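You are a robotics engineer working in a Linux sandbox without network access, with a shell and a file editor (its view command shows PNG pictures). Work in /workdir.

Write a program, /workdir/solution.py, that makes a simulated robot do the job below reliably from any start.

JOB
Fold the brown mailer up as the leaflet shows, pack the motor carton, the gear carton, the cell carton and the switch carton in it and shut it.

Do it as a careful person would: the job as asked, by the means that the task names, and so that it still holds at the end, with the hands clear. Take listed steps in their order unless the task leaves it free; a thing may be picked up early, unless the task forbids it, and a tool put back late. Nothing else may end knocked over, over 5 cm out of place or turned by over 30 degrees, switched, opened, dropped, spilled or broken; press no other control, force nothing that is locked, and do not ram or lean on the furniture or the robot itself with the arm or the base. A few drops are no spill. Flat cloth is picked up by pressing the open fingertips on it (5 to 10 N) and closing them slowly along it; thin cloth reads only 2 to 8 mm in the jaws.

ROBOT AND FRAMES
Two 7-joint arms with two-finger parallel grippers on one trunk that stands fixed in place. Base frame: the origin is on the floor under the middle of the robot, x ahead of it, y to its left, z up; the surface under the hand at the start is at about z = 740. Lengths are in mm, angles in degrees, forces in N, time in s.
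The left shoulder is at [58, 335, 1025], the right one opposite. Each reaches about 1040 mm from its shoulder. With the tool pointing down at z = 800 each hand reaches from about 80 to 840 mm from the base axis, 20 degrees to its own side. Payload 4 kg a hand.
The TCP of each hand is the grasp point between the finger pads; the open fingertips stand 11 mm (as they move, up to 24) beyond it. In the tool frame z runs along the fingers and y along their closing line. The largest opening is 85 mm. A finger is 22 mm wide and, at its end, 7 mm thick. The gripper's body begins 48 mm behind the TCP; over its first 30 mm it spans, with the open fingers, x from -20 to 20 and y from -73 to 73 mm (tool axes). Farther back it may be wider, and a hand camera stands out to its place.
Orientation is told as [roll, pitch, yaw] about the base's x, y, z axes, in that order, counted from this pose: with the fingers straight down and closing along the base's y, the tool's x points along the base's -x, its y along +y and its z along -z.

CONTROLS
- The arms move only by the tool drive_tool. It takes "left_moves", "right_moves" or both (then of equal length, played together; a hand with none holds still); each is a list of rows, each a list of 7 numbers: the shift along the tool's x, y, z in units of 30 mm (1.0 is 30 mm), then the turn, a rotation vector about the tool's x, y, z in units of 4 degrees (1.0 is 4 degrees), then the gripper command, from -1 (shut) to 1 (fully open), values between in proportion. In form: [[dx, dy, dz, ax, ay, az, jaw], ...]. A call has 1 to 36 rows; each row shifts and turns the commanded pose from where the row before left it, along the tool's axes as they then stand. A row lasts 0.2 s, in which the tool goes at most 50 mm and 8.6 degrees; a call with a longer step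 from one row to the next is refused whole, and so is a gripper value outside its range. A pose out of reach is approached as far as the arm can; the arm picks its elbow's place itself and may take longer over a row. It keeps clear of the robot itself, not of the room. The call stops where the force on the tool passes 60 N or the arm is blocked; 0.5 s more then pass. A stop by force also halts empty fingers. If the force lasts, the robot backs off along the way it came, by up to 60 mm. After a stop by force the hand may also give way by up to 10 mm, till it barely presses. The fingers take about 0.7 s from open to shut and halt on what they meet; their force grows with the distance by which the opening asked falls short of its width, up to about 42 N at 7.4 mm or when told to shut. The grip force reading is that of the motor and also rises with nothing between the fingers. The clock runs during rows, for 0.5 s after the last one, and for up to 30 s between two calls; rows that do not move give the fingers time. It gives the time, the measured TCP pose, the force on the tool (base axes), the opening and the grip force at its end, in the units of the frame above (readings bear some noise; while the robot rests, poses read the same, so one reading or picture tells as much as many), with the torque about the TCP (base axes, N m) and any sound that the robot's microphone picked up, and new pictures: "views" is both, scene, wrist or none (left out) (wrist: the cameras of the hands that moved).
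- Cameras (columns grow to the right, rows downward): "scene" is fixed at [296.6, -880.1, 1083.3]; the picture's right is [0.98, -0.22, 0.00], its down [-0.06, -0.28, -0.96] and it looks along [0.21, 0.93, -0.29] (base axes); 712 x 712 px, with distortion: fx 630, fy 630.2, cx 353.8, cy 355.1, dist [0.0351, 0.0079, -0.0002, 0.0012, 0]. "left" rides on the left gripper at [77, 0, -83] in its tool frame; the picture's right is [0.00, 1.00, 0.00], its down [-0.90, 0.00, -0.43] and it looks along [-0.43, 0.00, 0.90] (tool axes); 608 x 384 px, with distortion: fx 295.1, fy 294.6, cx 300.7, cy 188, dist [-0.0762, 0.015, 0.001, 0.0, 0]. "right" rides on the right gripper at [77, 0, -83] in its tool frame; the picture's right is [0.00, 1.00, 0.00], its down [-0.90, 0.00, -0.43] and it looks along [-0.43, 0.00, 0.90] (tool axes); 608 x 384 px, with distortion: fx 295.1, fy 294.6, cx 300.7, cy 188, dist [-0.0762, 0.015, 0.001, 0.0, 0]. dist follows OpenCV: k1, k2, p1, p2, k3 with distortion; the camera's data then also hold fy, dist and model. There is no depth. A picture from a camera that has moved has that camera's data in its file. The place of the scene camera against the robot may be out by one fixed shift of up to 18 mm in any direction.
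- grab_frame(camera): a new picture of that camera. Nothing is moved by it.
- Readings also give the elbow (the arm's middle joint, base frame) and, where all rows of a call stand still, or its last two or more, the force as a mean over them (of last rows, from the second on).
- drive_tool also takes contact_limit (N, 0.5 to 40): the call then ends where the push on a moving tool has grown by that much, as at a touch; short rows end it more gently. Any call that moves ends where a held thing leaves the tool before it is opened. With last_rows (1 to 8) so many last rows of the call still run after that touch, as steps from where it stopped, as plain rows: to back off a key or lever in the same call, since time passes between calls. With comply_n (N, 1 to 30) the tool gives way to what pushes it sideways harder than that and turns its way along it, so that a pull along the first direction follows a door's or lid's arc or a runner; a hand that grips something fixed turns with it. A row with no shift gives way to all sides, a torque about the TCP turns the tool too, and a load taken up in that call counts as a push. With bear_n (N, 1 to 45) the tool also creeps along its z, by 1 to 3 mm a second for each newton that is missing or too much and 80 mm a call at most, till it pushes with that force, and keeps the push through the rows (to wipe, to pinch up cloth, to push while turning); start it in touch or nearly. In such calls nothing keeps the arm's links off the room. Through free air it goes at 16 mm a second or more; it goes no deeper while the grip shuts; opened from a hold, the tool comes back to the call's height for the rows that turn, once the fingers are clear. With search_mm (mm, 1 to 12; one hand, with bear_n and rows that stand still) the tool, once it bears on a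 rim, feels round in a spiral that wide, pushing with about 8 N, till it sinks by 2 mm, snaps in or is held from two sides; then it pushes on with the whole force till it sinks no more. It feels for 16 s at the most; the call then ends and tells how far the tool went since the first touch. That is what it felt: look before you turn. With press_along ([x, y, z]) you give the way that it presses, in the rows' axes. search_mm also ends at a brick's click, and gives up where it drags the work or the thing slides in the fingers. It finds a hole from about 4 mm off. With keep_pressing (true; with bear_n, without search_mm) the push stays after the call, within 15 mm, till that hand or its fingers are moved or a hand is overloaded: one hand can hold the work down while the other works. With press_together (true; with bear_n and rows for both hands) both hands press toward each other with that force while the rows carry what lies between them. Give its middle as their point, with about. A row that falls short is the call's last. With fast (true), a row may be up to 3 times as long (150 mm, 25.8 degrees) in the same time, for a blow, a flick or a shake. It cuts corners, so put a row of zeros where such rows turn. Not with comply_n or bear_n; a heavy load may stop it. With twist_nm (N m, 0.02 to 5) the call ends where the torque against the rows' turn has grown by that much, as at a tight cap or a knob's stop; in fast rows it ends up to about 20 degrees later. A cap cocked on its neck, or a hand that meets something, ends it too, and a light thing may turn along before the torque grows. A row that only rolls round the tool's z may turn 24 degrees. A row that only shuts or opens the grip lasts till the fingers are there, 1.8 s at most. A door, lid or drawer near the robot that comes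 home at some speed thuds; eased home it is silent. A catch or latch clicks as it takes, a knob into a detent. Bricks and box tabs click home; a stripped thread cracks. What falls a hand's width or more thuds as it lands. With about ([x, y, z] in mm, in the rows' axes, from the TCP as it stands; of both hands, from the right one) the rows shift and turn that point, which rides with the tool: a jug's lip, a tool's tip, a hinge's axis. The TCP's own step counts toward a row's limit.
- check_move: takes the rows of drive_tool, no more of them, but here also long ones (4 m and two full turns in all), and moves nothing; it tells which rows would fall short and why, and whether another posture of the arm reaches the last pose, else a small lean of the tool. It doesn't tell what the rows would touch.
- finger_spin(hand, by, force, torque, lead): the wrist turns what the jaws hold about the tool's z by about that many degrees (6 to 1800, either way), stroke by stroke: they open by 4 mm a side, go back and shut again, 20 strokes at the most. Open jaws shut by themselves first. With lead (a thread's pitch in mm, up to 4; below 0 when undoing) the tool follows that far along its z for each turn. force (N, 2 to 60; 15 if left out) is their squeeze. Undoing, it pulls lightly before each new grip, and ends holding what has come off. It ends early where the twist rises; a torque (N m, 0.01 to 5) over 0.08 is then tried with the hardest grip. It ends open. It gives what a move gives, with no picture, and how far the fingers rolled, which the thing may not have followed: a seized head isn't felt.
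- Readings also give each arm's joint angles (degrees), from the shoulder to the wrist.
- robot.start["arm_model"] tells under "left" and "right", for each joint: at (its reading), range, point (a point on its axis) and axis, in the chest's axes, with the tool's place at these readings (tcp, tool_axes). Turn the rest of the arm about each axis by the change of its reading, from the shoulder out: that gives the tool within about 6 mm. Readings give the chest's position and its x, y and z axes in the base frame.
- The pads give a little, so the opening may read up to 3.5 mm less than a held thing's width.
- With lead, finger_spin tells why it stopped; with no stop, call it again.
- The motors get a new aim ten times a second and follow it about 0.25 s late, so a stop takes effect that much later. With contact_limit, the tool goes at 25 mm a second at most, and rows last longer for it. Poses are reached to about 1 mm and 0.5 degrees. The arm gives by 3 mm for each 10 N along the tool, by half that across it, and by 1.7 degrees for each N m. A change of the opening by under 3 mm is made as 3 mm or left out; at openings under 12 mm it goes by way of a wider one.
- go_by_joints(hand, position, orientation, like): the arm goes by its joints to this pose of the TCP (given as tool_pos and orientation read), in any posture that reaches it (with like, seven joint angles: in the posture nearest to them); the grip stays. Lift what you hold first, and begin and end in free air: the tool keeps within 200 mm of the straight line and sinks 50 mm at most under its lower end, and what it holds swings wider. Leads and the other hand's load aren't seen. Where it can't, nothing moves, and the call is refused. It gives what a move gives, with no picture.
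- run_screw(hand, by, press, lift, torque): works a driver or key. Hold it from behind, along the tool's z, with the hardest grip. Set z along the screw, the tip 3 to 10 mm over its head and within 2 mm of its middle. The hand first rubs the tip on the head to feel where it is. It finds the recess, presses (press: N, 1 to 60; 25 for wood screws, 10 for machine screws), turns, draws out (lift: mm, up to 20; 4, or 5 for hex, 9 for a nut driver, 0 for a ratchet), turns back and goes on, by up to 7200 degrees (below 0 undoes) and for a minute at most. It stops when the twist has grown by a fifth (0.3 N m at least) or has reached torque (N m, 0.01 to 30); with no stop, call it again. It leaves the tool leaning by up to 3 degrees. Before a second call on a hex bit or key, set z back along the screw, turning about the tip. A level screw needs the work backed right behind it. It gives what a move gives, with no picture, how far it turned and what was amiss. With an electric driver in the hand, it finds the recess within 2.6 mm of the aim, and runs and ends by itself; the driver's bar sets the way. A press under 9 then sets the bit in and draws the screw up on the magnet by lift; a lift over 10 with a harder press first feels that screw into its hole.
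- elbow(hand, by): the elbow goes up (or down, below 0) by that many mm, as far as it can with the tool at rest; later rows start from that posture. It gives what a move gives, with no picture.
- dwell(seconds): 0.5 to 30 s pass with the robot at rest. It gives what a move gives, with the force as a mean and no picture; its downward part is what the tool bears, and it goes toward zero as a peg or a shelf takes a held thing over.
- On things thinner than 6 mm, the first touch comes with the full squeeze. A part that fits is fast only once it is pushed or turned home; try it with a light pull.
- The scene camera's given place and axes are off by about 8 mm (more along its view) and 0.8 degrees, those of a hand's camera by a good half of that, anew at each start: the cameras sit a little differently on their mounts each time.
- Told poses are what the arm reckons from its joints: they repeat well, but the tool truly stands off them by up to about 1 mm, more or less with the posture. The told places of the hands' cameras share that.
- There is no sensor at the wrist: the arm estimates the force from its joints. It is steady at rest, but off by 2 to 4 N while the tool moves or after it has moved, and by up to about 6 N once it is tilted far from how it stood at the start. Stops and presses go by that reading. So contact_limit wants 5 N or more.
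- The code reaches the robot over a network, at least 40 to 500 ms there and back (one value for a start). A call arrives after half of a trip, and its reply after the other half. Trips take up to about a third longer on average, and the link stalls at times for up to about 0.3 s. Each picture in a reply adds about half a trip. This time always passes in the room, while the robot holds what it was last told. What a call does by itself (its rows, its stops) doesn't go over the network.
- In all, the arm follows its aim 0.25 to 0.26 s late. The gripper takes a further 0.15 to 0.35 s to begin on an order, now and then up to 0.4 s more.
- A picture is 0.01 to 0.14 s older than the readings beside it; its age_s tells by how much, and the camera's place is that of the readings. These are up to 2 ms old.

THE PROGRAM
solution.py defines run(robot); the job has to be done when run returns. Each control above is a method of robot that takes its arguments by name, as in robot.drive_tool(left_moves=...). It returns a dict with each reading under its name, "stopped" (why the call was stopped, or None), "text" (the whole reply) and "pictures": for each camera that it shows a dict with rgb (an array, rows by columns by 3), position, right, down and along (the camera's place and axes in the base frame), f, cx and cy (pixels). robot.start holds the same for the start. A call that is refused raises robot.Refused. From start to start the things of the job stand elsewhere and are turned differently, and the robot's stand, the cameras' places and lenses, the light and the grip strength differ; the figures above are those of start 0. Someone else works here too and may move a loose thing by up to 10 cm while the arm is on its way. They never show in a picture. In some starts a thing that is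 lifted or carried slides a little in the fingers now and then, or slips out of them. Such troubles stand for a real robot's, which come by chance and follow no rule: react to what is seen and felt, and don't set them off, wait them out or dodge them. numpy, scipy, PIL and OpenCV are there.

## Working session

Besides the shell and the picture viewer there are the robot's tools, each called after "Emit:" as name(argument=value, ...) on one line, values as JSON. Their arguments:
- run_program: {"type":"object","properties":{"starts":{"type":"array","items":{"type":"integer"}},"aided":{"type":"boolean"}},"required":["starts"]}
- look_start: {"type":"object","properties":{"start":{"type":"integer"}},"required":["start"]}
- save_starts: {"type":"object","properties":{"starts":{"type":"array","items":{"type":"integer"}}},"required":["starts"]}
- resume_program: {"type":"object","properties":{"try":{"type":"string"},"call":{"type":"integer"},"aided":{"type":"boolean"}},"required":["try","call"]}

Start 0 reads:
clock: 0.0
left_tool_pos: [477.5, 259.2, 1012.2]
left_orientation: [0.0, 0.0, 0.0]
left_ft_force: [0.0, 0.0, 0.0]
left_torque: [0.0, 0.0, 0.0]
left_grip_width: 85.3
left_finger_force: 0.0
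left_joint angles: [-16.6, 21.6, -36.7, 90.9, 13.4, 71.9, 157.6]
left_elbow: [203.0, 379.0, 1417.1]
right_tool_pos: [480.4, -253.6, 1001.4]
right_orientation: [0.0, 0.0, 0.0]
right_ft_force: [0.0, 0.0, 0.0]
right_torque: [0.0, 0.0, 0.0]
right_grip_width: 85.3
right_finger_force: 0.0
right_joint angles: [-25.2, 27.4, -53.3, 91.2, 22.7, 72.9, 148.2]
right_elbow: [228.3, -418.0, 1400.9]
chest position: [0.0, -0.1, 1024.7]
chest axes: [[1.0, 0.0, 0.0], [0.0, 1.0, 0.0], [0.0, 0.0, 1.0]]
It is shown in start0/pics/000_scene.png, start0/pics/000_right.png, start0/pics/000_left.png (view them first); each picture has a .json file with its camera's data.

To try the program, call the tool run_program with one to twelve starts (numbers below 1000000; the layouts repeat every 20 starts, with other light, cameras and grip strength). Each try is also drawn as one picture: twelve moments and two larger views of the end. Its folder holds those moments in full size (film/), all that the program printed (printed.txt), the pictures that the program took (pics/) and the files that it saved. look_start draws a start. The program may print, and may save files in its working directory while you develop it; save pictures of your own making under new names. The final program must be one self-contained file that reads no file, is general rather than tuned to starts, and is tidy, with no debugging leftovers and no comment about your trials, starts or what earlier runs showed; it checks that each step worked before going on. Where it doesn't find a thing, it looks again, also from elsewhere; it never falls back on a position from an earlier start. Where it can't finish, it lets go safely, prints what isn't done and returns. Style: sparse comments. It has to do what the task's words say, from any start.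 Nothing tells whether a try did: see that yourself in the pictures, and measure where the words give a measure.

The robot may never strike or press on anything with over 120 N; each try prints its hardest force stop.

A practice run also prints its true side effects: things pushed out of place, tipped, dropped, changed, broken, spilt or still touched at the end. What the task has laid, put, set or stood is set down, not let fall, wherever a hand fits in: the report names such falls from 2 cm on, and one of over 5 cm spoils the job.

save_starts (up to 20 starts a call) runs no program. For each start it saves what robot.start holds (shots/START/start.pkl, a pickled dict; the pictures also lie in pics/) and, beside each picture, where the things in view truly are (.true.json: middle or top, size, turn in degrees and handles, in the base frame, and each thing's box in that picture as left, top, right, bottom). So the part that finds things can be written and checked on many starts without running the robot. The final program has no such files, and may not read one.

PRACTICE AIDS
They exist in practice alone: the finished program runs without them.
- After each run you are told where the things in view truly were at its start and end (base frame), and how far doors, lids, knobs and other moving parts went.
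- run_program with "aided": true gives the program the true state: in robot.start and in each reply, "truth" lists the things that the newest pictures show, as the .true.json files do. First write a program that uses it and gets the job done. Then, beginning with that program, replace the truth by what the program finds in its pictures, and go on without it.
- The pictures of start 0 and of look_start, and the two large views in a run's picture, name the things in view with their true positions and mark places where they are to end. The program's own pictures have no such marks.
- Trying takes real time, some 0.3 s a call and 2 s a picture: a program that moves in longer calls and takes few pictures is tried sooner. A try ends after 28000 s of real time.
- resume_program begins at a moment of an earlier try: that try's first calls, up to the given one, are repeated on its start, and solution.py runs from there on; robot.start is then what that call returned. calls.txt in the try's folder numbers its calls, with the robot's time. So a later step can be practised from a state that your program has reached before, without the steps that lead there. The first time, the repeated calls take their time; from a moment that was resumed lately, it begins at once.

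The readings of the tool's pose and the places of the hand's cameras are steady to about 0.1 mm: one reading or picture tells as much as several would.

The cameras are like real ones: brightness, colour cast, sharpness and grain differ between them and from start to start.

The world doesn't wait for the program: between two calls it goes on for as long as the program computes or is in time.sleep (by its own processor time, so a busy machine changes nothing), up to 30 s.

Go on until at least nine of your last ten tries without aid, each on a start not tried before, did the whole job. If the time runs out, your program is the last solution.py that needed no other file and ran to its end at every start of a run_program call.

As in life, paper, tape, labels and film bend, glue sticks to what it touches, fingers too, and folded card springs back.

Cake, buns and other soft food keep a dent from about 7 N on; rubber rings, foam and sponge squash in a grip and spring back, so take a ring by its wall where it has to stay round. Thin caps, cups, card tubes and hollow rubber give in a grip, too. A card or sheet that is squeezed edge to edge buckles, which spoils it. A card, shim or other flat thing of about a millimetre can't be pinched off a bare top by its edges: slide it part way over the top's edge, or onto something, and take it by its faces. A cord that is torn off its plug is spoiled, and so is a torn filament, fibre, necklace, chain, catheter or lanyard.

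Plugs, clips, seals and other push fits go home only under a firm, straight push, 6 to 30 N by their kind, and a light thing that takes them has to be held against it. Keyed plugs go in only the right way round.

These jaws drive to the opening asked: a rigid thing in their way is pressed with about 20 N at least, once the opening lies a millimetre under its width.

```bash
cd /workdir; ls -laR . | head -50; cat start0/pics/*.json; nproc; free -g; python3 -V
```

```text
.:
total 16
drwxr-xr-x  4 agent agent 4096 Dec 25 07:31 .
drwxr-xr-x 22 root  root  4096 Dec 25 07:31 ..
drwxr-xr-x  2 agent agent 4096 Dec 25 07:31 pics
drwxr-xr-x  3 agent agent 4096 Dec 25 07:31 start0

./pics:
total 8
drwxr-xr-x 2 agent agent 4096 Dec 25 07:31 .
drwxr-xr-x 4 agent agent 4096 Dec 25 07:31 ..

./start0:
total 12
drwxr-xr-x 3 agent agent 4096 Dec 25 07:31 .
drwxr-xr-x 4 agent agent 4096 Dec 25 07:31 ..
drwxr-xr-x 2 agent agent 4096 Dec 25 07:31 pics

./start0/pics:
total 1156
drwxr-xr-x 2 agent agent   4096 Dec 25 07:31 .
drwxr-xr-x 3 agent agent   4096 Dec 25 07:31 ..
-rw-r--r-- 1 agent agent    267 Jan  1  1970 000_left.json
-rw-r--r-- 1 agent agent 266602 Jan  1  1970 000_left.png
-rw-r--r-- 1 agent agent    264 Jan  1  1970 000_right.json
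-rw-r--r-- 1 agent agent 307429 Jan  1  1970 000_right.png
-rw-r--r-- 1 agent agent    273 Jan  1  1970 000_scene.json
-rw-r--r-- 1 agent agent 580445 Jan  1  1970 000_scene.png
{"position": [400.4, 259.8, 1094.8], "right": [0.0006, 1.0, -0.0001], "down": [0.9028, -0.0005, 0.4302], "along": [0.4302, -0.0004, -0.9028], "f": 295.1, "cx": 300.7, "cy": 188.0, "fy": 294.6, "dist": [-0.0762, 0.015, 0.001, 0.0, 0], "model": "radial", "age_s": 0.03}{"position": [402.3, -254.0, 1085.1], "right": [0.0007, 1.0, 0.0003], "down": [0.9027, -0.0007, 0.4302], "along": [0.4302, 0.0, -0.9027], "f": 295.1, "cx": 300.7, "cy": 188.0, "fy": 294.6, "dist": [-0.0762, 0.015, 0.001, 0.0, 0], "model": "radial", "age_s": 0.026}{"position": [296.6, -880.1, 1083.3], "right": [0.9761, -0.2173, 0.0], "down": [-0.0632, -0.284, -0.9567], "along": [0.2079, 0.9339, -0.291], "f": 630.0, "cx": 353.8, "cy": 355.1, "fy": 630.2, "dist": [0.0351, 0.0079, -0.0002, 0.0012, 0], "model": "radial", "age_s": 0.046}2
               total        used        free      shared  buff/cache   available
Mem:               3           0           3           0           0           3
Swap:              0           0           0
Python 3.13.15
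```

View /workdir/start0/pics/000_scene.png

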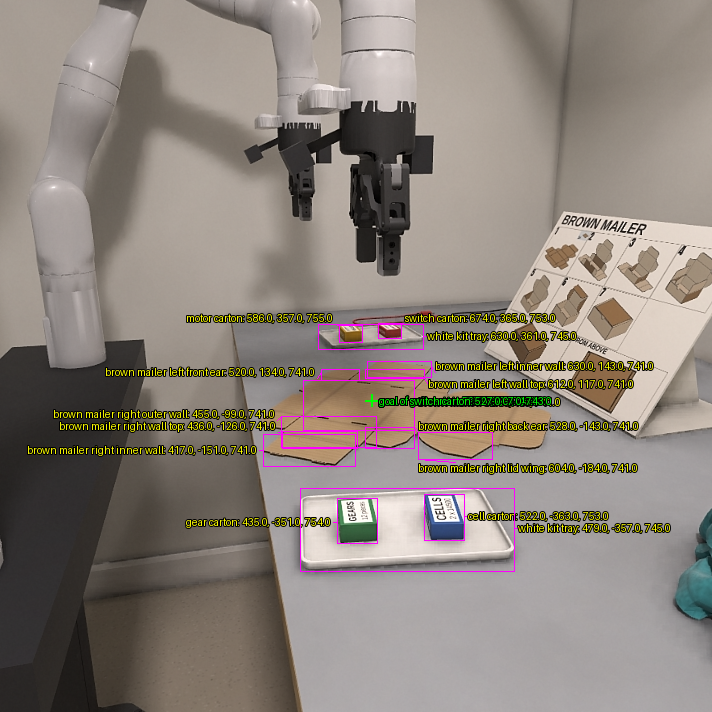

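View /workdir/start0/pics/000_right.png

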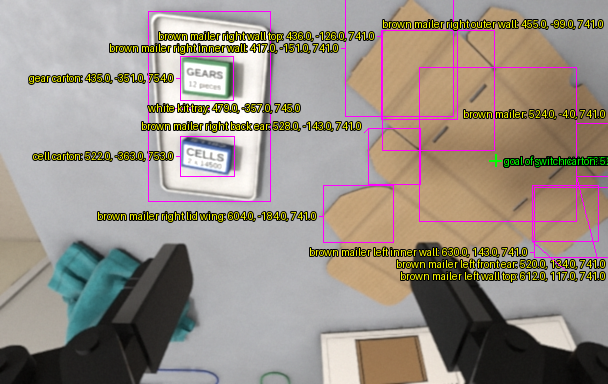

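View /workdir/start0/pics/000_left.png

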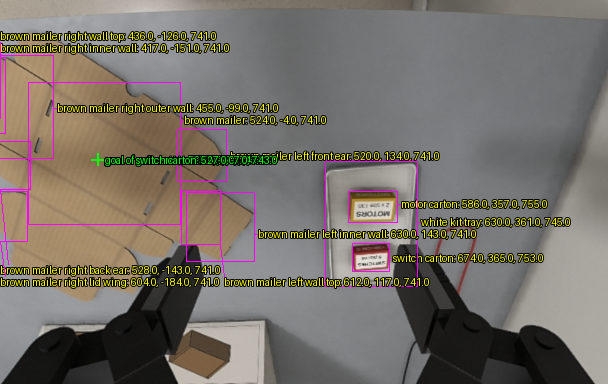

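Emit:
save_starts(starts=[0,1,2,3,4,5,6,7,8,9,10,11,12,13,14,15,16,17,18,19])

```text
shots/0: start.pkl, pics/000_scene.true.json, pics/000_right.true.json, pics/000_left.true.json
shots/1: start.pkl, pics/000_scene.true.json, pics/000_right.true.json, pics/000_left.true.json
shots/2: start.pkl, pics/000_scene.true.json, pics/000_right.true.json, pics/000_left.true.json
shots/3: start.pkl, pics/000_scene.true.json, pics/000_right.true.json, pics/000_left.true.json
shots/4: start.pkl, pics/000_scene.true.json, pics/000_right.true.json, pics/000_left.true.json
shots/5: start.pkl, pics/000_scene.true.json, pics/000_right.true.json, pics/000_left.true.json
shots/6: start.pkl, pics/000_scene.true.json, pics/000_right.true.json, pics/000_left.true.json
shots/7: start.pkl, pics/000_scene.true.json, pics/000_right.true.json, pics/000_left.true.json
shots/8: start.pkl, pics/000_scene.true.json, pics/000_right.true.json, pics/000_left.true.json
shots/9: start.pkl, pics/000_scene.true.json, pics/000_right.true.json, pics/000_left.true.json
shots/10: start.pkl, pics/000_scene.true.json, pics/000_right.true.json, pics/000_left.true.json
shots/11: start.pkl, pics/000_scene.true.json, pics/000_right.true.json, pics/000_left.true.json
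shots/12: start.pkl, pics/000_scene.true.json, pics/000_right.true.json, pics/000_left.true.json
shots/13: start.pkl, pics/000_scene.true.json, pics/000_right.true.json, pics/000_left.true.json
shots/14: start.pkl, pics/000_scene.true.json, pics/000_right.true.json, pics/000_left.true.json
shots/15: start.pkl, pics/000_scene.true.json, pics/000_right.true.json, pics/000_left.true.json
shots/16: start.pkl, pics/000_scene.true.json, pics/000_right.true.json, pics/000_left.true.json
shots/17: start.pkl, pics/000_scene.true.json, pics/000_right.true.json, pics/000_left.true.json
shots/18: start.pkl, pics/000_scene.true.json, pics/000_right.true.json, pics/000_left.true.json
shots/19: start.pkl, pics/000_scene.true.json, pics/000_right.true.json, pics/000_left.true.json
```

```bash
cd /workdir; ls -R shots/0; python3 -c "
import json,pickle
for c in ['scene','right','left']:
    d=json.load(open(f'shots/0/pics/000_{c}.true.json'))
    print(c)
    for t in (d if isinstance(d,list) else d.items()): print('  ',t)
s=pickle.load(open('shots/0/start.pkl','rb'))
for k,v in s.items():
    if k!='pictures': print(k,':',v)
for k,v in s['pictures'].items(): print(k,{a:(b if a!='rgb' else b.shape) for a,b in v.items()})
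"; pip list 2>/dev/null
```

```text
shots/0:
pics
start.pkl

shots/0/pics:
000_left.json
000_left.png
000_left.true.json
000_right.json
000_right.png
000_right.true.json
000_scene.json
000_scene.png
000_scene.true.json
scene
   ('time_s', 0.0)
   ('things', [{'name': 'brown mailer', 'centre': [524.0, -4.0, 741.0], 'size': [176.0, 113.0, 3.0], 'yaw': -126.0, 'tilt': 0, 'foot_top_z': [740.0, 743.0], 'box': [303, 380, 414, 430]}, {'name': 'motor carton', 'centre': [586.0, 357.0, 755.0], 'size': [58.0, 36.0, 22.0], 'yaw': -89.0, 'tilt': 0, 'foot_top_z': [744.0, 766.0], 'box': [339, 325, 362, 342]}, {'name': 'brown mailer inside', 'top': [527.0, -7.0, 743.0], 'size': [132.0, 86.0], 'yaw': -126.0}, {'name': 'gear carton', 'centre': [435.0, -351.0, 754.0], 'size': [48.0, 36.0, 20.0], 'yaw': 82.0, 'tilt': 0, 'foot_top_z': [744.0, 764.0], 'box': [337, 498, 377, 543]}, {'name': 'cell carton', 'centre': [522.0, -363.0, 753.0], 'size': [56.0, 32.0, 18.0], 'yaw': 78.0, 'tilt': 0, 'foot_top_z': [744.0, 762.0], 'box': [424, 494, 464, 540]}, {'name': 'switch carton', 'centre': [674.0, 365.0, 753.0], 'size': [52.0, 34.0, 18.0], 'yaw': -85.0, 'tilt': 0, 'foot_top_z': [744.0, 762.0], 'box': [378, 323, 401, 338]}, {'name': 'white kit tray', 'centre': [479.0, -357.0, 745.0], 'size': [120.0, 200.0, 10.0], 'yaw': 82.0, 'tilt': 0, 'foot_top_z': [740.0, 750.0], 'box': [300, 488, 514, 571]}, {'name': 'brown mailer right inner wall', 'centre': [417.0, -151.0, 741.0], 'handles': [[405.0, -168.0, 741.0]], 'moves': 'turns', 'axis': [-0.81, 0.59, 0.0], 'pivot': [434.0, -128.0, 741.0], 'now': 0.0, 'shut_open': [90.0, 0.0], 'box': [263, 434, 355, 466]}, {'name': 'brown mailer right back ear', 'centre': [528.0, -143.0, 741.0], 'handles': [[513.0, -156.0, 741.0]], 'moves': 'turns', 'axis': [-0.81, 0.59,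 0.0], 'pivot': [544.0, -124.0, 741.0], 'now': 0.0, 'shut_open': [90.0, 0.0], 'box': [365, 427, 414, 448]}, {'name': 'brown mailer right wall top', 'centre': [436.0, -126.0, 741.0], 'moves': 'turns', 'axis': [-0.81, 0.59, 0.0], 'pivot': [438.0, -123.0, 741.0], 'now': 0.0, 'shut_open': [90.0, 0.0], 'box': [282, 431, 357, 448]}, {'name': 'brown mailer right lid wing', 'centre': [604.0, -184.0, 741.0], 'handles': [[602.0, -207.0, 741.0]], 'moves': 'turns', 'axis': [-0.81, 0.59, 0.0], 'pivot': [615.0, -165.0, 741.0], 'now': 0.0, 'shut_open': [90.0, 0.0], 'box': [418, 432, 492, 459]}, {'name': 'brown mailer left front ear', 'centre': [520.0, 134.0, 741.0], 'handles': [[535.0, 148.0, 741.0]], 'moves': 'turns', 'axis': [0.81, -0.59, 0.0], 'pivot': [504.0, 115.0, 741.0], 'now': -0.0, 'shut_open': [90.0, 0.0], 'box': [321, 369, 359, 380]}, {'name': 'brown mailer right outer wall', 'centre': [455.0, -99.0, 741.0], 'moves': 'turns', 'axis': [-0.81, 0.59, 0.0], 'pivot': [472.0, -76.0, 741.0], 'now': -0.0, 'shut_open': [90.0, 0.0], 'box': [281, 416, 376, 447]}, {'name': 'white kit tray', 'centre': [630.0, 361.0, 745.0], 'size': [120.0, 200.0, 10.0], 'yaw': -85.0, 'tilt': 0, 'foot_top_z': [740.0, 750.0], 'box': [318, 324, 423, 349]}, {'name': 'brown mailer left inner wall', 'centre': [630.0, 143.0, 741.0], 'handles': [[643.0, 160.0, 741.0]], 'moves': 'turns', 'axis': [0.81, -0.59, 0.0], 'pivot': [614.0, 120.0, 741.0], 'now': 0.0, 'shut_open': [90.0, 0.0], 'box': [367, 361, 431, 377]}, {'name': 'brown mailer left wall top', 'centre': [612.0, 117.0, 741.0], 'moves': 'turns', 'axis': [0.81, -0.59, 0.0], 'pivot': [610.0, 114.0, 741.0], 'now': 0.0, 'shut_open': [90.0, 0.0], 'box': [365, 369, 424, 378]}])
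right
   ('time_s', 0.0)
   ('things', [{'name': 'brown mailer', 'centre': [524.0, -4.0, 741.0], 'size': [176.0, 113.0, 3.0], 'yaw': -126.0, 'tilt': 0, 'foot_top_z': [740.0, 743.0], 'box': [419, 67, 576, 221]}, {'name': 'motor carton', 'centre': [586.0, 357.0, 755.0], 'size': [58.0, 36.0, 22.0], 'yaw': -89.0, 'tilt': 0, 'foot_top_z': [744.0, 766.0]}, {'name': 'brown mailer inside', 'top': [527.0, -7.0, 743.0], 'size': [132.0, 86.0], 'yaw': -126.0}, {'name': 'gear carton', 'centre': [435.0, -351.0, 754.0], 'size': [48.0, 36.0, 20.0], 'yaw': 82.0, 'tilt': 0, 'foot_top_z': [744.0, 764.0], 'box': [180, 56, 233, 100]}, {'name': 'cell carton', 'centre': [522.0, -363.0, 753.0], 'size': [56.0, 32.0, 18.0], 'yaw': 78.0, 'tilt': 0, 'foot_top_z': [744.0, 762.0], 'box': [180, 136, 234, 176]}, {'name': 'switch carton', 'centre': [674.0, 365.0, 753.0], 'size': [52.0, 34.0, 18.0], 'yaw': -85.0, 'tilt': 0, 'foot_top_z': [744.0, 762.0]}, {'name': 'white kit tray', 'centre': [479.0, -357.0, 745.0], 'size': [120.0, 200.0, 10.0], 'yaw': 82.0, 'tilt': 0, 'foot_top_z': [740.0, 750.0], 'box': [148, 11, 270, 201]}, {'name': 'brown mailer right inner wall', 'centre': [417.0, -151.0, 741.0], 'handles': [[405.0, -168.0, 741.0]], 'moves': 'turns', 'axis': [-0.81, 0.59, 0.0], 'pivot': [434.0, -128.0, 741.0], 'now': 0.0, 'shut_open': [90.0, 0.0], 'box': [345, -3, 453, 116]}, {'name': 'brown mailer right back ear', 'centre': [528.0, -143.0, 741.0], 'handles': [[513.0, -156.0, 741.0]], 'moves': 'turns', 'axis': [-0.81, 0.59, 0.0], 'pivot': [544.0, -124.0, 741.0], 'now': 0.0, 'shut_open': [90.0, 0.0], 'box': [368, 128, 420, 184]}, {'name': 'brown mailer right wall top', 'centre': [436.0, -126.0, 741.0], 'moves': 'turns', 'axis': [-0.81, 0.59, 0.0], 'pivot': [438.0, -123.0, 741.0], 'now': 0.0, 'shut_open':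 [90.0, 0.0], 'box': [381, 30, 457, 119]}, {'name': 'brown mailer right lid wing', 'centre': [604.0, -184.0, 741.0], 'handles': [[602.0, -207.0, 741.0]], 'moves': 'turns', 'axis': [-0.81, 0.59, 0.0], 'pivot': [615.0, -165.0, 741.0], 'now': 0.0, 'shut_open': [90.0, 0.0], 'box': [323, 185, 393, 242]}, {'name': 'brown mailer left front ear', 'centre': [520.0, 134.0, 741.0], 'handles': [[535.0, 148.0, 741.0]], 'moves': 'turns', 'axis': [0.81, -0.59, 0.0], 'pivot': [504.0, 115.0, 741.0], 'now': -0.0, 'shut_open': [90.0, 0.0], 'box': [576, 123, 618, 176]}, {'name': 'brown mailer right outer wall', 'centre': [455.0, -99.0, 741.0], 'moves': 'turns', 'axis': [-0.81, 0.59, 0.0], 'pivot': [472.0, -76.0, 741.0], 'now': -0.0, 'shut_open': [90.0, 0.0], 'box': [382, 30, 494, 150]}, {'name': 'white kit tray', 'centre': [630.0, 361.0, 745.0], 'size': [120.0, 200.0, 10.0], 'yaw': -85.0, 'tilt': 0, 'foot_top_z': [740.0, 750.0]}, {'name': 'brown mailer left inner wall', 'centre': [630.0, 143.0, 741.0], 'handles': [[643.0, 160.0, 741.0]], 'moves': 'turns', 'axis': [0.81, -0.59, 0.0], 'pivot': [614.0, 120.0, 741.0], 'now': 0.0, 'shut_open': [90.0, 0.0], 'box': [534, 187, 616, 257]}, {'name': 'brown mailer left wall top', 'centre': [612.0, 117.0, 741.0], 'moves': 'turns', 'axis': [0.81, -0.59, 0.0], 'pivot': [610.0, 114.0, 741.0], 'now': 0.0, 'shut_open': [90.0, 0.0], 'box': [532, 185, 598, 241]}])
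left
   ('time_s', 0.0)
   ('things', [{'name': 'brown mailer', 'centre': [524.0, -4.0, 741.0], 'size': [176.0, 113.0, 3.0], 'yaw': -126.0, 'tilt': 0, 'foot_top_z': [740.0, 743.0], 'box': [28, 82, 180, 224]}, {'name': 'motor carton', 'centre': [586.0, 357.0, 755.0], 'size': [58.0, 36.0, 22.0], 'yaw': -89.0, 'tilt': 0, 'foot_top_z': [744.0, 766.0], 'box': [348, 191, 397, 222]}, {'name': 'brown mailer inside', 'top': [527.0, -7.0, 743.0], 'size': [132.0, 86.0], 'yaw': -126.0}, {'name': 'gear carton', 'centre': [435.0, -351.0, 754.0], 'size': [48.0, 36.0, 20.0], 'yaw': 82.0, 'tilt': 0, 'foot_top_z': [744.0, 764.0]}, {'name': 'cell carton', 'centre': [522.0, -363.0, 753.0], 'size': [56.0, 32.0, 18.0], 'yaw': 78.0, 'tilt': 0, 'foot_top_z': [744.0, 762.0]}, {'name': 'switch carton', 'centre': [674.0, 365.0, 753.0], 'size': [52.0, 34.0, 18.0], 'yaw': -85.0, 'tilt': 0, 'foot_top_z': [744.0, 762.0], 'box': [352, 243, 389, 271]}, {'name': 'white kit tray', 'centre': [479.0, -357.0, 745.0], 'size': [120.0, 200.0, 10.0], 'yaw': 82.0, 'tilt': 0, 'foot_top_z': [740.0, 750.0]}, {'name': 'brown mailer right inner wall', 'centre': [417.0, -151.0, 741.0], 'handles': [[405.0, -168.0, 741.0]], 'moves': 'turns', 'axis': [-0.81, 0.59, 0.0], 'pivot': [434.0, -128.0, 741.0], 'now': 0.0, 'shut_open': [90.0, 0.0], 'box': [-15, 49, 0, 118]}, {'name': 'brown mailer right back ear', 'centre': [528.0, -143.0, 741.0], 'handles': [[513.0, -156.0, 741.0]], 'moves': 'turns', 'axis': [-0.81, 0.59, 0.0], 'pivot': [544.0, -124.0, 741.0], 'now': 0.0, 'shut_open': [90.0, 0.0], 'box': [-13, 141, 30, 189]}, {'name': 'brown mailer right wall top', 'centre': [436.0, -126.0, 741.0], 'moves': 'turns', 'axis': [-0.81, 0.59, 0.0], 'pivot': [438.0, -123.0, 741.0], 'now': 0.0, 'shut_open': [90.0, 0.0], 'box': [-16, 57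, 5, 133]}, {'name': 'brown mailer right lid wing', 'centre': [604.0, -184.0, 741.0], 'handles': [[602.0, -207.0, 741.0]], 'moves': 'turns', 'axis': [-0.81, 0.59, 0.0], 'pivot': [615.0, -165.0, 741.0], 'now': 0.0, 'shut_open': [90.0, 0.0], 'box': [-16, 191, 27, 241]}, {'name': 'brown mailer left front ear', 'centre': [520.0, 134.0, 741.0], 'handles': [[535.0, 148.0, 741.0]], 'moves': 'turns', 'axis': [0.81, -0.59, 0.0], 'pivot': [504.0, 115.0, 741.0], 'now': -0.0, 'shut_open': [90.0, 0.0], 'box': [177, 129, 226, 181]}, {'name': 'brown mailer right outer wall', 'centre': [455.0, -99.0, 741.0], 'moves': 'turns', 'axis': [-0.81, 0.59, 0.0], 'pivot': [472.0, -76.0, 741.0], 'now': -0.0, 'shut_open': [90.0, 0.0], 'box': [-14, 55, 53, 158]}, {'name': 'white kit tray', 'centre': [630.0, 361.0, 745.0], 'size': [120.0, 200.0, 10.0], 'yaw': -85.0, 'tilt': 0, 'foot_top_z': [740.0, 750.0], 'box': [325, 161, 417, 286]}, {'name': 'brown mailer left inner wall', 'centre': [630.0, 143.0, 741.0], 'handles': [[643.0, 160.0, 741.0]], 'moves': 'turns', 'axis': [0.81, -0.59, 0.0], 'pivot': [614.0, 120.0, 741.0], 'now': 0.0, 'shut_open': [90.0, 0.0], 'box': [186, 192, 254, 261]}, {'name': 'brown mailer left wall top', 'centre': [612.0, 117.0, 741.0], 'moves': 'turns', 'axis': [0.81, -0.59, 0.0], 'pivot': [610.0, 114.0, 741.0], 'now': 0.0, 'shut_open': [90.0, 0.0], 'box': [181, 190, 220, 244]}])
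stopped : None
text : clock: 0.0
left_tool_pos: [477.5, 259.2, 1012.2]
left_orientation: [0.0, 0.0, 0.0]
left_ft_force: [0.0, 0.0, 0.0]
left_torque: [0.0, 0.0, 0.0]
left_grip_width: 85.3
left_finger_force: 0.0
left_joint angles: [-16.6, 21.6, -36.7, 90.9, 13.4, 71.9, 157.6]
left_elbow: [203.0, 379.0, 1417.1]
right_tool_pos: [480.4, -253.6, 1001.4]
right_orientation: [0.0, 0.0, 0.0]
right_ft_force: [0.0, 0.0, 0.0]
right_torque: [0.0, 0.0, 0.0]
right_grip_width: 85.3
right_finger_force: 0.0
right_joint angles: [-25.2, 27.4, -53.3, 91.2, 22.7, 72.9, 148.2]
right_elbow: [228.3, -418.0, 1400.9]
chest position: [0.0, -0.1, 1024.7]
chest axes: [[1.0, 0.0, 0.0], [0.0, 1.0, 0.0], [0.0, 0.0, 1.0]]
clock : 0.0
left_tool_pos : [477.5, 259.2, 1012.2]
left_orientation : [0.0, 0.0, 0.0]
left_ft_force : [0.0, 0.0, 0.0]
left_torque : [0.0, 0.0, 0.0]
left_grip_width : 85.3
left_finger_force : 0.0
left_joint angles : [-16.6, 21.6, -36.7, 90.9, 13.4, 71.9, 157.6]
left_elbow : [203.0, 379.0, 1417.1]
right_tool_pos : [480.4, -253.6, 1001.4]
right_orientation : [0.0, 0.0, 0.0]
right_ft_force : [0.0, 0.0, 0.0]
right_torque : [0.0, 0.0, 0.0]
right_grip_width : 85.3
right_finger_force : 0.0
right_joint angles : [-25.2, 27.4, -53.3, 91.2, 22.7, 72.9, 148.2]
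right_elbow : [228.3, -418.0, 1400.9]
chest position : [0.0, -0.1, 1024.7]
chest axes : [[1.0, 0.0, 0.0], [0.0, 1.0, 0.0], [0.0, 0.0, 1.0]]
arm_model : {'left': {'at': [-16.56, 21.58, -36.73, 90.92, 13.38, 71.94, 157.58], 'range': [[-175.0, 175.0], [-126.0, 126.0], [-175.0, 175.0], [2.0, 145.0], [-175.0, 175.0], [-117.0, 117.0], [-175.0, 175.0]], 'point': [[60.0, 330.0, -128.4], [58.5, 335.2, 0.0], [130.8, 363.3, 195.6], [203.0, 379.5, 392.7], [384.3, 298.0, 329.5], [477.4, 259.5, 296.8], [477.4, 259.3, 129.3]], 'axis': [[0.0, 0.0, -1.0], [-0.2851, 0.9585, 0.0], [0.3525, 0.1048, 0.9299], [0.3046, 0.9267, -0.2199], [0.8791, -0.3624, -0.3096], [0.3812, 0.9245, 0.0001], [0.0005, -0.0001, -1.0]], 'slides': [False, False, False, False, False, False, False], 'tcp': [477.5, 259.3, -12.7], 'tool_axes': [[-1.0, -0.0003, -0.0005], [-0.0003, 1.0, -0.0001], [0.0005, -0.0001, -1.0]]}, 'right': {'at': [-25.19, 27.41, -53.3, 91.22, 22.72, 72.89, 148.21], 'range': [[-175.0, 175.0], [-126.0, 126.0], [-175.0, 175.0], [2.0, 145.0], [-175.0, 175.0], [-117.0, 117.0], [-175.0, 175.0]], 'point': [[60.0, -330.0, -128.4], [57.7, -334.9, 0.0], [142.7, -381.9, 186.8], [227.8, -417.7, 375.9], [394.6, -307.3, 316.9], [480.6, -253.8, 285.8], [480.5, -253.6, 118.3]], 'axis': [[0.0, 0.0, 1.0], [0.4256, 0.9049, 0.0], [-0.4167, 0.1959, -0.8877], [-0.3897, 0.8437, 0.3692], [-0.8122, -0.5038, 0.294], [-0.5271, 0.8498, 0.0001], [-0.0001, -0.0002, 1.0]], 'slides': [False, False, False, False, False, False, False], 'tcp': [480.5, -253.6, -23.7], 'tool_axes': [[-1.0, -0.0003, -0.0001], [-0.0003, 1.0, 0.0002], [0.0001, 0.0002, -1.0]]}}
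scene {'position': array([ 296.6, -880.1, 1083.3]), 'right': array([ 0.9761, -0.2173,  0.    ]), 'down': array([-0.0632, -0.284 , -0.9567]), 'along': array([ 0.2079,  0.9339, -0.291 ]), 'f': 630.0, 'cx': 353.8, 'cy': 355.1, 'fy': 630.2, 'dist': array([ 0.0351,  0.0079, -0.0002,  0.0012,  0.    ]), 'model': 'radial', 'age_s': 0.046, 'rgb': (712, 712, 3)}
right {'position': array([ 402.3, -254. , 1085.1]), 'right': array([7.e-04, 1.e+00, 3.e-04]), 'down': array([ 9.027e-01, -7.000e-04,  4.302e-01]), 'along': array([ 0.4302,  0.    , -0.9027]), 'f': 295.1, 'cx': 300.7, 'cy': 188.0, 'fy': 294.6, 'dist': array([-0.0762,  0.015 ,  0.001 ,  0.    ,  0.    ]), 'model': 'radial', 'age_s': 0.026, 'rgb': (384, 608, 3)}
left {'position': array([ 400.4,  259.8, 1094.8]), 'right': array([ 6.e-04,  1.e+00, -1.e-04]), 'down': array([ 9.028e-01, -5.000e-04,  4.302e-01]), 'along': array([ 4.302e-01, -4.000e-04, -9.028e-01]), 'f': 295.1, 'cx': 300.7, 'cy': 188.0, 'fy': 294.6, 'dist': array([-0.0762,  0.015 ,  0.001 ,  0.    ,  0.    ]), 'model': 'radial', 'age_s': 0.03, 'rgb': (384, 608, 3)}
```

```bash
cd /workdir; mkdir -p w; python3 -c "
import json,pickle,numpy as np
from PIL import Image
for i in range(20):
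    d=json.load(open(f'shots/{i}/pics/000_scene.true.json'))
    s=pickle.load(open(f'shots/{i}/start.pkl','rb'))
    print(i, s['left_tool_pos'], s['right_tool_pos'], s['pictures']['scene']['position'], s['chest position'])
    for t in d['things']:
        if 'size' in t: print('    ',t['name'],t.get('centre',t.get('top')),t['size'],t['yaw'],t.get('foot_top_z'))
ims=[Image.open(f'shots/{i}/pics/000_scene.png').resize((400,400)) for i in range(20)]
W=Image.new('RGB',(2000,1600))
for i,im in enumerate(ims): W.paste(im,((i%5)*400,(i//5)*400))
W.save('w/scenes.png')
"
```

```text
0 [477.5, 259.2, 1012.2] [480.4, -253.6, 1001.4] [ 296.6 -880.1 1083.3] [0.0, -0.1, 1024.7]
     brown mailer [524.0, -4.0, 741.0] [176.0, 113.0, 3.0] -126.0 [740.0, 743.0]
     motor carton [586.0, 357.0, 755.0] [58.0, 36.0, 22.0] -89.0 [744.0, 766.0]
     brown mailer inside [527.0, -7.0, 743.0] [132.0, 86.0] -126.0 None
     gear carton [435.0, -351.0, 754.0] [48.0, 36.0, 20.0] 82.0 [744.0, 764.0]
     cell carton [522.0, -363.0, 753.0] [56.0, 32.0, 18.0] 78.0 [744.0, 762.0]
     switch carton [674.0, 365.0, 753.0] [52.0, 34.0, 18.0] -85.0 [744.0, 762.0]
     white kit tray [479.0, -357.0, 745.0] [120.0, 200.0, 10.0] 82.0 [740.0, 750.0]
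     white kit tray [630.0, 361.0, 745.0] [120.0, 200.0, 10.0] -85.0 [740.0, 750.0]
1 [516.2, 262.7, 988.6] [488.3, -239.9, 1015.5] [  -55.6 -1114.9  1139.9] [0.0, -0.0, 1024.8]
     brown mailer [527.0, -27.0, 741.0] [176.0, 113.0, 3.0] -115.0 [740.0, 743.0]
     motor carton [521.0, 388.0, 755.0] [58.0, 36.0, 22.0] -96.0 [744.0, 766.0]
     brown mailer inside [531.0, -28.0, 743.0] [132.0, 86.0] -115.0 None
     gear carton [513.0, -403.0, 754.0] [48.0, 36.0, 20.0] 161.0 [744.0, 764.0]
     cell carton [542.0, -320.0, 753.0] [56.0, 32.0, 18.0] 156.0 [744.0, 762.0]
     switch carton [609.0, 385.0, 753.0] [52.0, 34.0, 18.0] -92.0 [744.0, 762.0]
     white kit tray [565.0, 387.0, 745.0] [120.0, 200.0, 10.0] -92.0 [740.0, 750.0]
     white kit tray [528.0, -361.0, 745.0] [120.0, 200.0, 10.0] 161.0 [740.0, 750.0]
2 [496.7, 318.5, 1038.6] [518.1, -164.0, 975.7] [ 313.7 -790.7 1249.5] [0.2, 0.2, 1024.7]
     brown mailer [507.0, 44.0, 741.0] [176.0, 113.0, 3.0] -103.0 [740.0, 743.0]
     motor carton [556.0, 366.0, 755.0] [58.0, 36.0, 22.0] 19.0 [744.0, 766.0]
     brown mailer inside [511.0, 43.0, 743.0] [132.0, 86.0] -103.0 None
     gear carton [490.0, -301.0, 754.0] [48.0, 36.0, 20.0] 19.0 [744.0, 764.0]
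     cell carton [519.0, -384.0, 753.0] [56.0, 32.0, 18.0] 15.0 [744.0, 762.0]
     switch carton [522.0, 447.0, 753.0] [52.0, 34.0, 18.0] 23.0 [744.0, 762.0]
     white kit tray [504.0, -342.0, 745.0] [120.0, 200.0, 10.0] 19.0 [740.0, 750.0]
     white kit tray [539.0, 407.0, 745.0] [120.0, 200.0, 10.0] 23.0 [740.0, 750.0]
3 [440.8, 129.4, 1062.6] [535.7, -287.8, 998.5] [ 334.5 -872.5 1205.4] [0.1, 0.1, 1024.7]
     brown mailer [568.0, -26.0, 741.0] [176.0, 113.0, 3.0] -25.0 [740.0, 743.0]
     motor carton [492.0, 311.0, 755.0] [58.0, 36.0, 22.0] -16.0 [744.0, 766.0]
     brown mailer inside [569.0, -22.0, 743.0] [132.0, 86.0] -25.0 None
     gear carton [565.0, -429.0, 754.0] [48.0, 36.0, 20.0] -136.0 [744.0, 764.0]
     cell carton [504.0, -365.0, 753.0] [56.0, 32.0, 18.0] -140.0 [744.0, 762.0]
     switch carton [509.0, 398.0, 753.0] [52.0, 34.0, 18.0] -11.0 [744.0, 762.0]
     white kit tray [535.0, -397.0, 745.0] [120.0, 200.0, 10.0] -136.0 [740.0, 750.0]
4 [536.9, 325.5, 995.5] [522.4, -146.5, 1017.7] [ -37.1 -779.1 1051.8] [-0.0, -0.0, 1024.8]
     brown mailer [422.0, 76.0, 741.0] [176.0, 113.0, 3.0] -144.0 [740.0, 743.0]
     motor carton [466.0, 429.0, 755.0] [58.0, 36.0, 22.0] 90.0 [744.0, 766.0]
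     brown mailer inside [424.0, 73.0, 743.0] [132.0, 86.0] -144.0 None
     gear carton [349.0, -292.0, 754.0] [48.0, 36.0, 20.0] 30.0 [744.0, 764.0]
     cell carton [393.0, -368.0, 753.0] [56.0, 32.0, 18.0] 26.0 [744.0, 762.0]
     switch carton [379.0, 423.0, 753.0] [52.0, 34.0, 18.0] 95.0 [744.0, 762.0]
     white kit tray [422.0, 426.0, 745.0] [120.0, 200.0, 10.0] 94.0 [740.0, 750.0]
5 [442.4, 126.9, 1073.3] [491.8, -231.5, 996.4] [ -34.7 -768.8 1093. ] [-0.0, 0.1, 1025.0]
     brown mailer [549.0, 6.0, 741.0] [176.0, 113.0, 3.0] -104.0 [740.0, 743.0]
     motor carton [475.0, 258.0, 755.0] [58.0, 36.0, 22.0] -32.0 [744.0, 766.0]
     brown mailer inside [553.0, 5.0, 743.0] [132.0, 86.0] -104.0 None
     gear carton [486.0, -451.0, 754.0] [48.0, 36.0, 20.0] 117.0 [744.0, 764.0]
     cell carton [565.0, -412.0, 753.0] [56.0, 32.0, 18.0] 112.0 [744.0, 762.0]
     switch carton [516.0, 336.0, 753.0] [52.0, 34.0, 18.0] -27.0 [744.0, 762.0]
     white kit tray [525.0, -432.0, 745.0] [120.0, 200.0, 10.0] 117.0 [740.0, 750.0]
6 [475.3, 263.2, 1066.7] [521.8, -152.2, 999.1] [ 220.6 -706.9 1087.3] [-0.0, 0.0, 1024.8]
     brown mailer [524.0, 138.0, 741.0] [176.0, 113.0, 3.0] -69.0 [740.0, 743.0]
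     motor carton [551.0, 405.0, 755.0] [58.0, 36.0, 22.0] -47.0 [744.0, 766.0]
     brown mailer inside [528.0, 139.0, 743.0] [132.0, 86.0] -69.0 None
     gear carton [529.0, -212.0, 754.0] [48.0, 36.0, 20.0] -19.0 [744.0, 764.0]
     cell carton [501.0, -295.0, 753.0] [56.0, 32.0, 18.0] -23.0 [744.0, 762.0]
     switch carton [611.0, 470.0, 753.0] [52.0, 34.0, 18.0] -43.0 [744.0, 762.0]
     white kit tray [515.0, -253.0, 745.0] [120.0, 200.0, 10.0] -19.0 [740.0, 750.0]
7 [430.5, 162.3, 1082.1] [493.8, -229.0, 983.0] [  37.2 -831.4 1164.6] [-0.0, -0.2, 1024.9]
     brown mailer [430.0, 14.0, 741.0] [176.0, 113.0, 3.0] -162.0 [740.0, 743.0]
     motor carton [403.0, 254.0, 755.0] [58.0, 36.0, 22.0] 5.0 [744.0, 766.0]
     brown mailer inside [431.0, 10.0, 743.0] [132.0, 86.0] -162.0 None
     gear carton [391.0, -331.0, 754.0] [48.0, 36.0, 20.0] 22.0 [744.0, 764.0]
     cell carton [423.0, -413.0, 753.0] [56.0, 32.0, 18.0] 17.0 [744.0, 762.0]
     switch carton [389.0, 341.0, 753.0] [52.0, 34.0, 18.0] 9.0 [744.0, 762.0]
     white kit tray [407.0, -372.0, 745.0] [120.0, 200.0, 10.0] 22.0 [740.0, 750.0]
8 [540.4, 54.2, 1064.8] [501.5, -292.6, 1050.9] [  63.6 -854.4 1081.3] [0.1, -0.2, 1024.7]
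     brown mailer [525.0, -145.0, 741.0] [176.0, 113.0, 3.0] 19.0 [740.0, 743.0]
     motor carton [410.0, 338.0, 755.0] [58.0, 36.0, 22.0] -159.0 [744.0, 766.0]
     brown mailer inside [523.0, -141.0, 743.0] [132.0, 86.0] 19.0 None
     gear carton [416.0, -402.0, 754.0] [48.0, 36.0, 20.0] -15.0 [744.0, 764.0]
     cell carton [394.0, -487.0, 753.0] [56.0, 32.0, 18.0] -19.0 [744.0, 762.0]
     switch carton [447.0, 258.0, 753.0] [52.0, 34.0, 18.0] -154.0 [744.0, 762.0]
9 [511.3, 363.6, 1009.0] [374.7, -34.1, 1011.7] [ -969.1 -1602.5  1515.6] [0.0, -0.1, 1024.9]
     brown mailer [423.0, 130.0, 741.0] [176.0, 113.0, 3.0] -59.0 [740.0, 743.0]
     motor carton [327.0, 412.0, 755.0] [58.0, 36.0, 22.0] 23.0 [744.0, 766.0]
     brown mailer inside [427.0, 132.0, 743.0] [132.0, 86.0] -59.0 None
     gear carton [441.0, -254.0, 754.0] [48.0, 36.0, 20.0] -15.0 [744.0, 764.0]
     cell carton [418.0, -339.0, 753.0] [56.0, 32.0, 18.0] -20.0 [744.0, 762.0]
     switch carton [287.0, 490.0, 753.0] [52.0, 34.0, 18.0] 27.0 [744.0, 762.0]
10 [440.2, 131.6, 1040.6] [462.6, -349.3, 1044.6] [ 2.1060e+02 -3.0000e-01  1.7259e+03] [0.0, 0.0, 1024.9]
     brown mailer [491.0, -98.0, 741.0] [176.0, 113.0, 3.0] -72.0 [740.0, 743.0]
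     motor carton [666.0, 206.0, 755.0] [58.0, 36.0, 22.0] 0.0 [744.0, 766.0]
     brown mailer inside [495.0, -96.0, 743.0] [132.0, 86.0] -72.0 None
     gear carton [480.0, -385.0, 754.0] [48.0, 36.0, 20.0] 12.0 [744.0, 764.0]
     cell carton [499.0, -471.0, 753.0] [56.0, 32.0, 18.0] 8.0 [744.0, 762.0]
     switch carton [659.0, 294.0, 753.0] [52.0, 34.0, 18.0] 5.0 [744.0, 762.0]
     white kit tray [489.0, -428.0, 745.0] [120.0, 200.0, 10.0] 12.0 [740.0, 750.0]
11 [495.8, 222.4, 1012.3] [485.8, -245.1, 1042.6] [  82.9 -802.3 1052.2] [0.0, -0.0, 1024.7]
     brown mailer [434.0, 18.0, 741.0] [176.0, 113.0, 3.0] -114.0 [740.0, 743.0]
     motor carton [468.0, 342.0, 755.0] [58.0, 36.0, 22.0] 104.0 [744.0, 766.0]
     brown mailer inside [438.0, 16.0, 743.0] [132.0, 86.0] -114.0 None
     gear carton [514.0, -375.0, 754.0] [48.0, 36.0, 20.0] -84.0 [744.0, 764.0]
     cell carton [427.0, -384.0, 753.0] [56.0, 32.0, 18.0] -89.0 [744.0, 762.0]
     switch carton [385.0, 315.0, 753.0] [52.0, 34.0, 18.0] 108.0 [744.0, 762.0]
     white kit tray [427.0, 329.0, 745.0] [120.0, 200.0, 10.0] 108.0 [740.0, 750.0]
     white kit tray [471.0, -379.0, 745.0] [120.0, 200.0, 10.0] -84.0 [740.0, 750.0]
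12 [500.7, 210.6, 985.6] [434.9, -149.1, 1073.2] [ 115.3 -668.2 1271.9] [-0.1, -0.0, 1024.8]
     brown mailer [503.0, 5.0, 741.0] [176.0, 113.0, 3.0] -49.0 [740.0, 743.0]
     motor carton [468.0, 358.0, 755.0] [58.0, 36.0, 22.0] -36.0 [744.0, 766.0]
     brown mailer inside [506.0, 7.0, 743.0] [132.0, 86.0] -49.0 None
     gear carton [547.0, -259.0, 754.0] [48.0, 36.0, 20.0] -55.0 [744.0, 764.0]
     cell carton [474.0, -309.0, 753.0] [56.0, 32.0, 18.0] -60.0 [744.0, 762.0]
     switch carton [514.0, 433.0, 753.0] [52.0, 34.0, 18.0] -32.0 [744.0, 762.0]
     white kit tray [491.0, 396.0, 745.0] [120.0, 200.0, 10.0] -32.0 [740.0, 750.0]
13 [470.0, 272.2, 1018.8] [446.6, -111.4, 1082.7] [-1053.3 -1486.1  1486.8] [0.0, 0.1, 1024.8]
     brown mailer [342.0, 44.0, 741.0] [176.0, 113.0, 3.0] -61.0 [740.0, 743.0]
     motor carton [379.0, 433.0, 755.0] [58.0, 36.0, 22.0] 178.0 [744.0, 766.0]
     brown mailer inside [346.0, 46.0, 743.0] [132.0, 86.0] -61.0 None
     gear carton [406.0, -422.0, 754.0] [48.0, 36.0, 20.0] -162.0 [744.0, 764.0]
     cell carton [379.0, -338.0, 753.0] [56.0, 32.0, 18.0] -166.0 [744.0, 762.0]
     switch carton [382.0, 345.0, 753.0] [52.0, 34.0, 18.0] -178.0 [744.0, 762.0]
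     white kit tray [381.0, 389.0, 745.0] [120.0, 200.0, 10.0] -178.0 [740.0, 750.0]
14 [516.8, 168.2, 1025.3] [483.6, -247.8, 1051.9] [ 649.1 -951.2 1145.2] [0.2, -0.1, 1024.9]
     brown mailer [558.0, -33.0, 741.0] [176.0, 113.0, 3.0] -95.0 [740.0, 743.0]
     motor carton [634.0, 253.0, 755.0] [58.0, 36.0, 22.0] -105.0 [744.0, 766.0]
     brown mailer inside [562.0, -33.0, 743.0] [132.0, 86.0] -95.0 None
     gear carton [632.0, -413.0, 754.0] [48.0, 36.0, 20.0] -84.0 [744.0, 764.0]
     cell carton [544.0, -423.0, 753.0] [56.0, 32.0, 18.0] -88.0 [744.0, 762.0]
     switch carton [720.0, 237.0, 753.0] [52.0, 34.0, 18.0] -101.0 [744.0, 762.0]
     white kit tray [677.0, 245.0, 745.0] [120.0, 200.0, 10.0] -101.0 [740.0, 750.0]
15 [473.9, 361.2, 1030.6] [454.5, -71.7, 1030.5] [ 317.6 -791.7 1090.6] [-0.1, 0.0, 1024.9]
     brown mailer [491.0, 114.0, 741.0] [176.0, 113.0, 3.0] -72.0 [740.0, 743.0]
     motor carton [561.0, 456.0, 755.0] [58.0, 36.0, 22.0] 82.0 [744.0, 766.0]
     brown mailer inside [494.0, 116.0, 743.0] [132.0, 86.0] -72.0 None
     gear carton [514.0, -218.0, 754.0] [48.0, 36.0, 20.0] 32.0 [744.0, 764.0]
     cell carton [561.0, -292.0, 753.0] [56.0, 32.0, 18.0] 28.0 [744.0, 762.0]
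     switch carton [473.0, 462.0, 753.0] [52.0, 34.0, 18.0] 86.0 [744.0, 762.0]
     white kit tray [517.0, 459.0, 745.0] [120.0, 200.0, 10.0] 86.0 [740.0, 750.0]
16 [558.0, 329.0, 987.9] [522.7, -147.8, 1014.1] [ 371.9   -4.  1812.4] [-0.0, 0.0, 1024.7]
     brown mailer [476.0, 5.0, 741.0] [176.0, 113.0, 3.0] -77.0 [740.0, 743.0]
     motor carton [493.0, 456.0, 755.0] [58.0, 36.0, 22.0] 173.0 [744.0, 766.0]
     brown mailer inside [480.0, 6.0, 743.0] [132.0, 86.0] -77.0 None
     gear carton [468.0, -333.0, 754.0] [48.0, 36.0, 20.0] 129.0 [744.0, 764.0]
     cell carton [537.0, -278.0, 753.0] [56.0, 32.0, 18.0] 125.0 [744.0, 762.0]
     switch carton [488.0, 368.0, 753.0] [52.0, 34.0, 18.0] 177.0 [744.0, 762.0]
     white kit tray [490.0, 412.0, 745.0] [120.0, 200.0, 10.0] 177.0 [740.0, 750.0]
     white kit tray [503.0, -306.0, 745.0] [120.0, 200.0, 10.0] 129.0 [740.0, 750.0]
17 [417.1, 193.8, 1079.1] [448.1, -104.0, 1055.0] [  -4.2 -741.2 1155.9] [-0.1, 0.0, 1024.7]
     brown mailer [387.0, 61.0, 741.0] [176.0, 113.0, 3.0] -74.0 [740.0, 743.0]
     motor carton [511.0, 379.0, 755.0] [58.0, 36.0, 22.0] 61.0 [744.0, 766.0]
     brown mailer inside [390.0, 62.0, 743.0] [132.0, 86.0] -74.0 None
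     gear carton [357.0, -368.0, 754.0] [48.0, 36.0, 20.0] 167.0 [744.0, 764.0]
     cell carton [376.0, -282.0, 753.0] [56.0, 32.0, 18.0] 163.0 [744.0, 762.0]
     switch carton [432.0, 416.0, 753.0] [52.0, 34.0, 18.0] 65.0 [744.0, 762.0]
18 [449.9, 95.5, 1031.0] [457.0, -294.1, 1045.6] [ 253.9 -798.7 1208. ] [-0.0, 0.2, 1024.8]
     brown mailer [530.0, -79.0, 741.0] [176.0, 113.0, 3.0] -109.0 [740.0, 743.0]
     motor carton [520.0, 336.0, 755.0] [58.0, 36.0, 22.0] 168.0 [744.0, 766.0]
     brown mailer inside [534.0, -81.0, 743.0] [132.0, 86.0] -109.0 None
     gear carton [676.0, -391.0, 754.0] [48.0, 36.0, 20.0] -108.0 [744.0, 764.0]
     cell carton [592.0, -364.0, 753.0] [56.0, 32.0, 18.0] -112.0 [744.0, 762.0]
     switch carton [507.0, 249.0, 753.0] [52.0, 34.0, 18.0] 172.0 [744.0, 762.0]
19 [444.9, 114.6, 1045.3] [470.5, -272.1, 1012.1] [ -963.5 -1697.5  1415.1] [-0.0, -0.1, 1024.8]
     brown mailer [356.0, -63.0, 741.0] [176.0, 113.0, 3.0] -68.0 [740.0, 743.0]
     motor carton [369.0, 284.0, 755.0] [58.0, 36.0, 22.0] 118.0 [744.0, 766.0]
     brown mailer inside [360.0, -61.0, 743.0] [132.0, 86.0] -68.0 None
     gear carton [336.0, -443.0, 754.0] [48.0, 36.0, 20.0] 161.0 [744.0, 764.0]
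     cell carton [365.0, -360.0, 753.0] [56.0, 32.0, 18.0] 157.0 [744.0, 762.0]
     switch carton [295.0, 238.0, 753.0] [52.0, 34.0, 18.0] 122.0 [744.0, 762.0]
     white kit tray [350.0, -401.0, 745.0] [120.0, 200.0, 10.0] 161.0 [740.0, 750.0]
```

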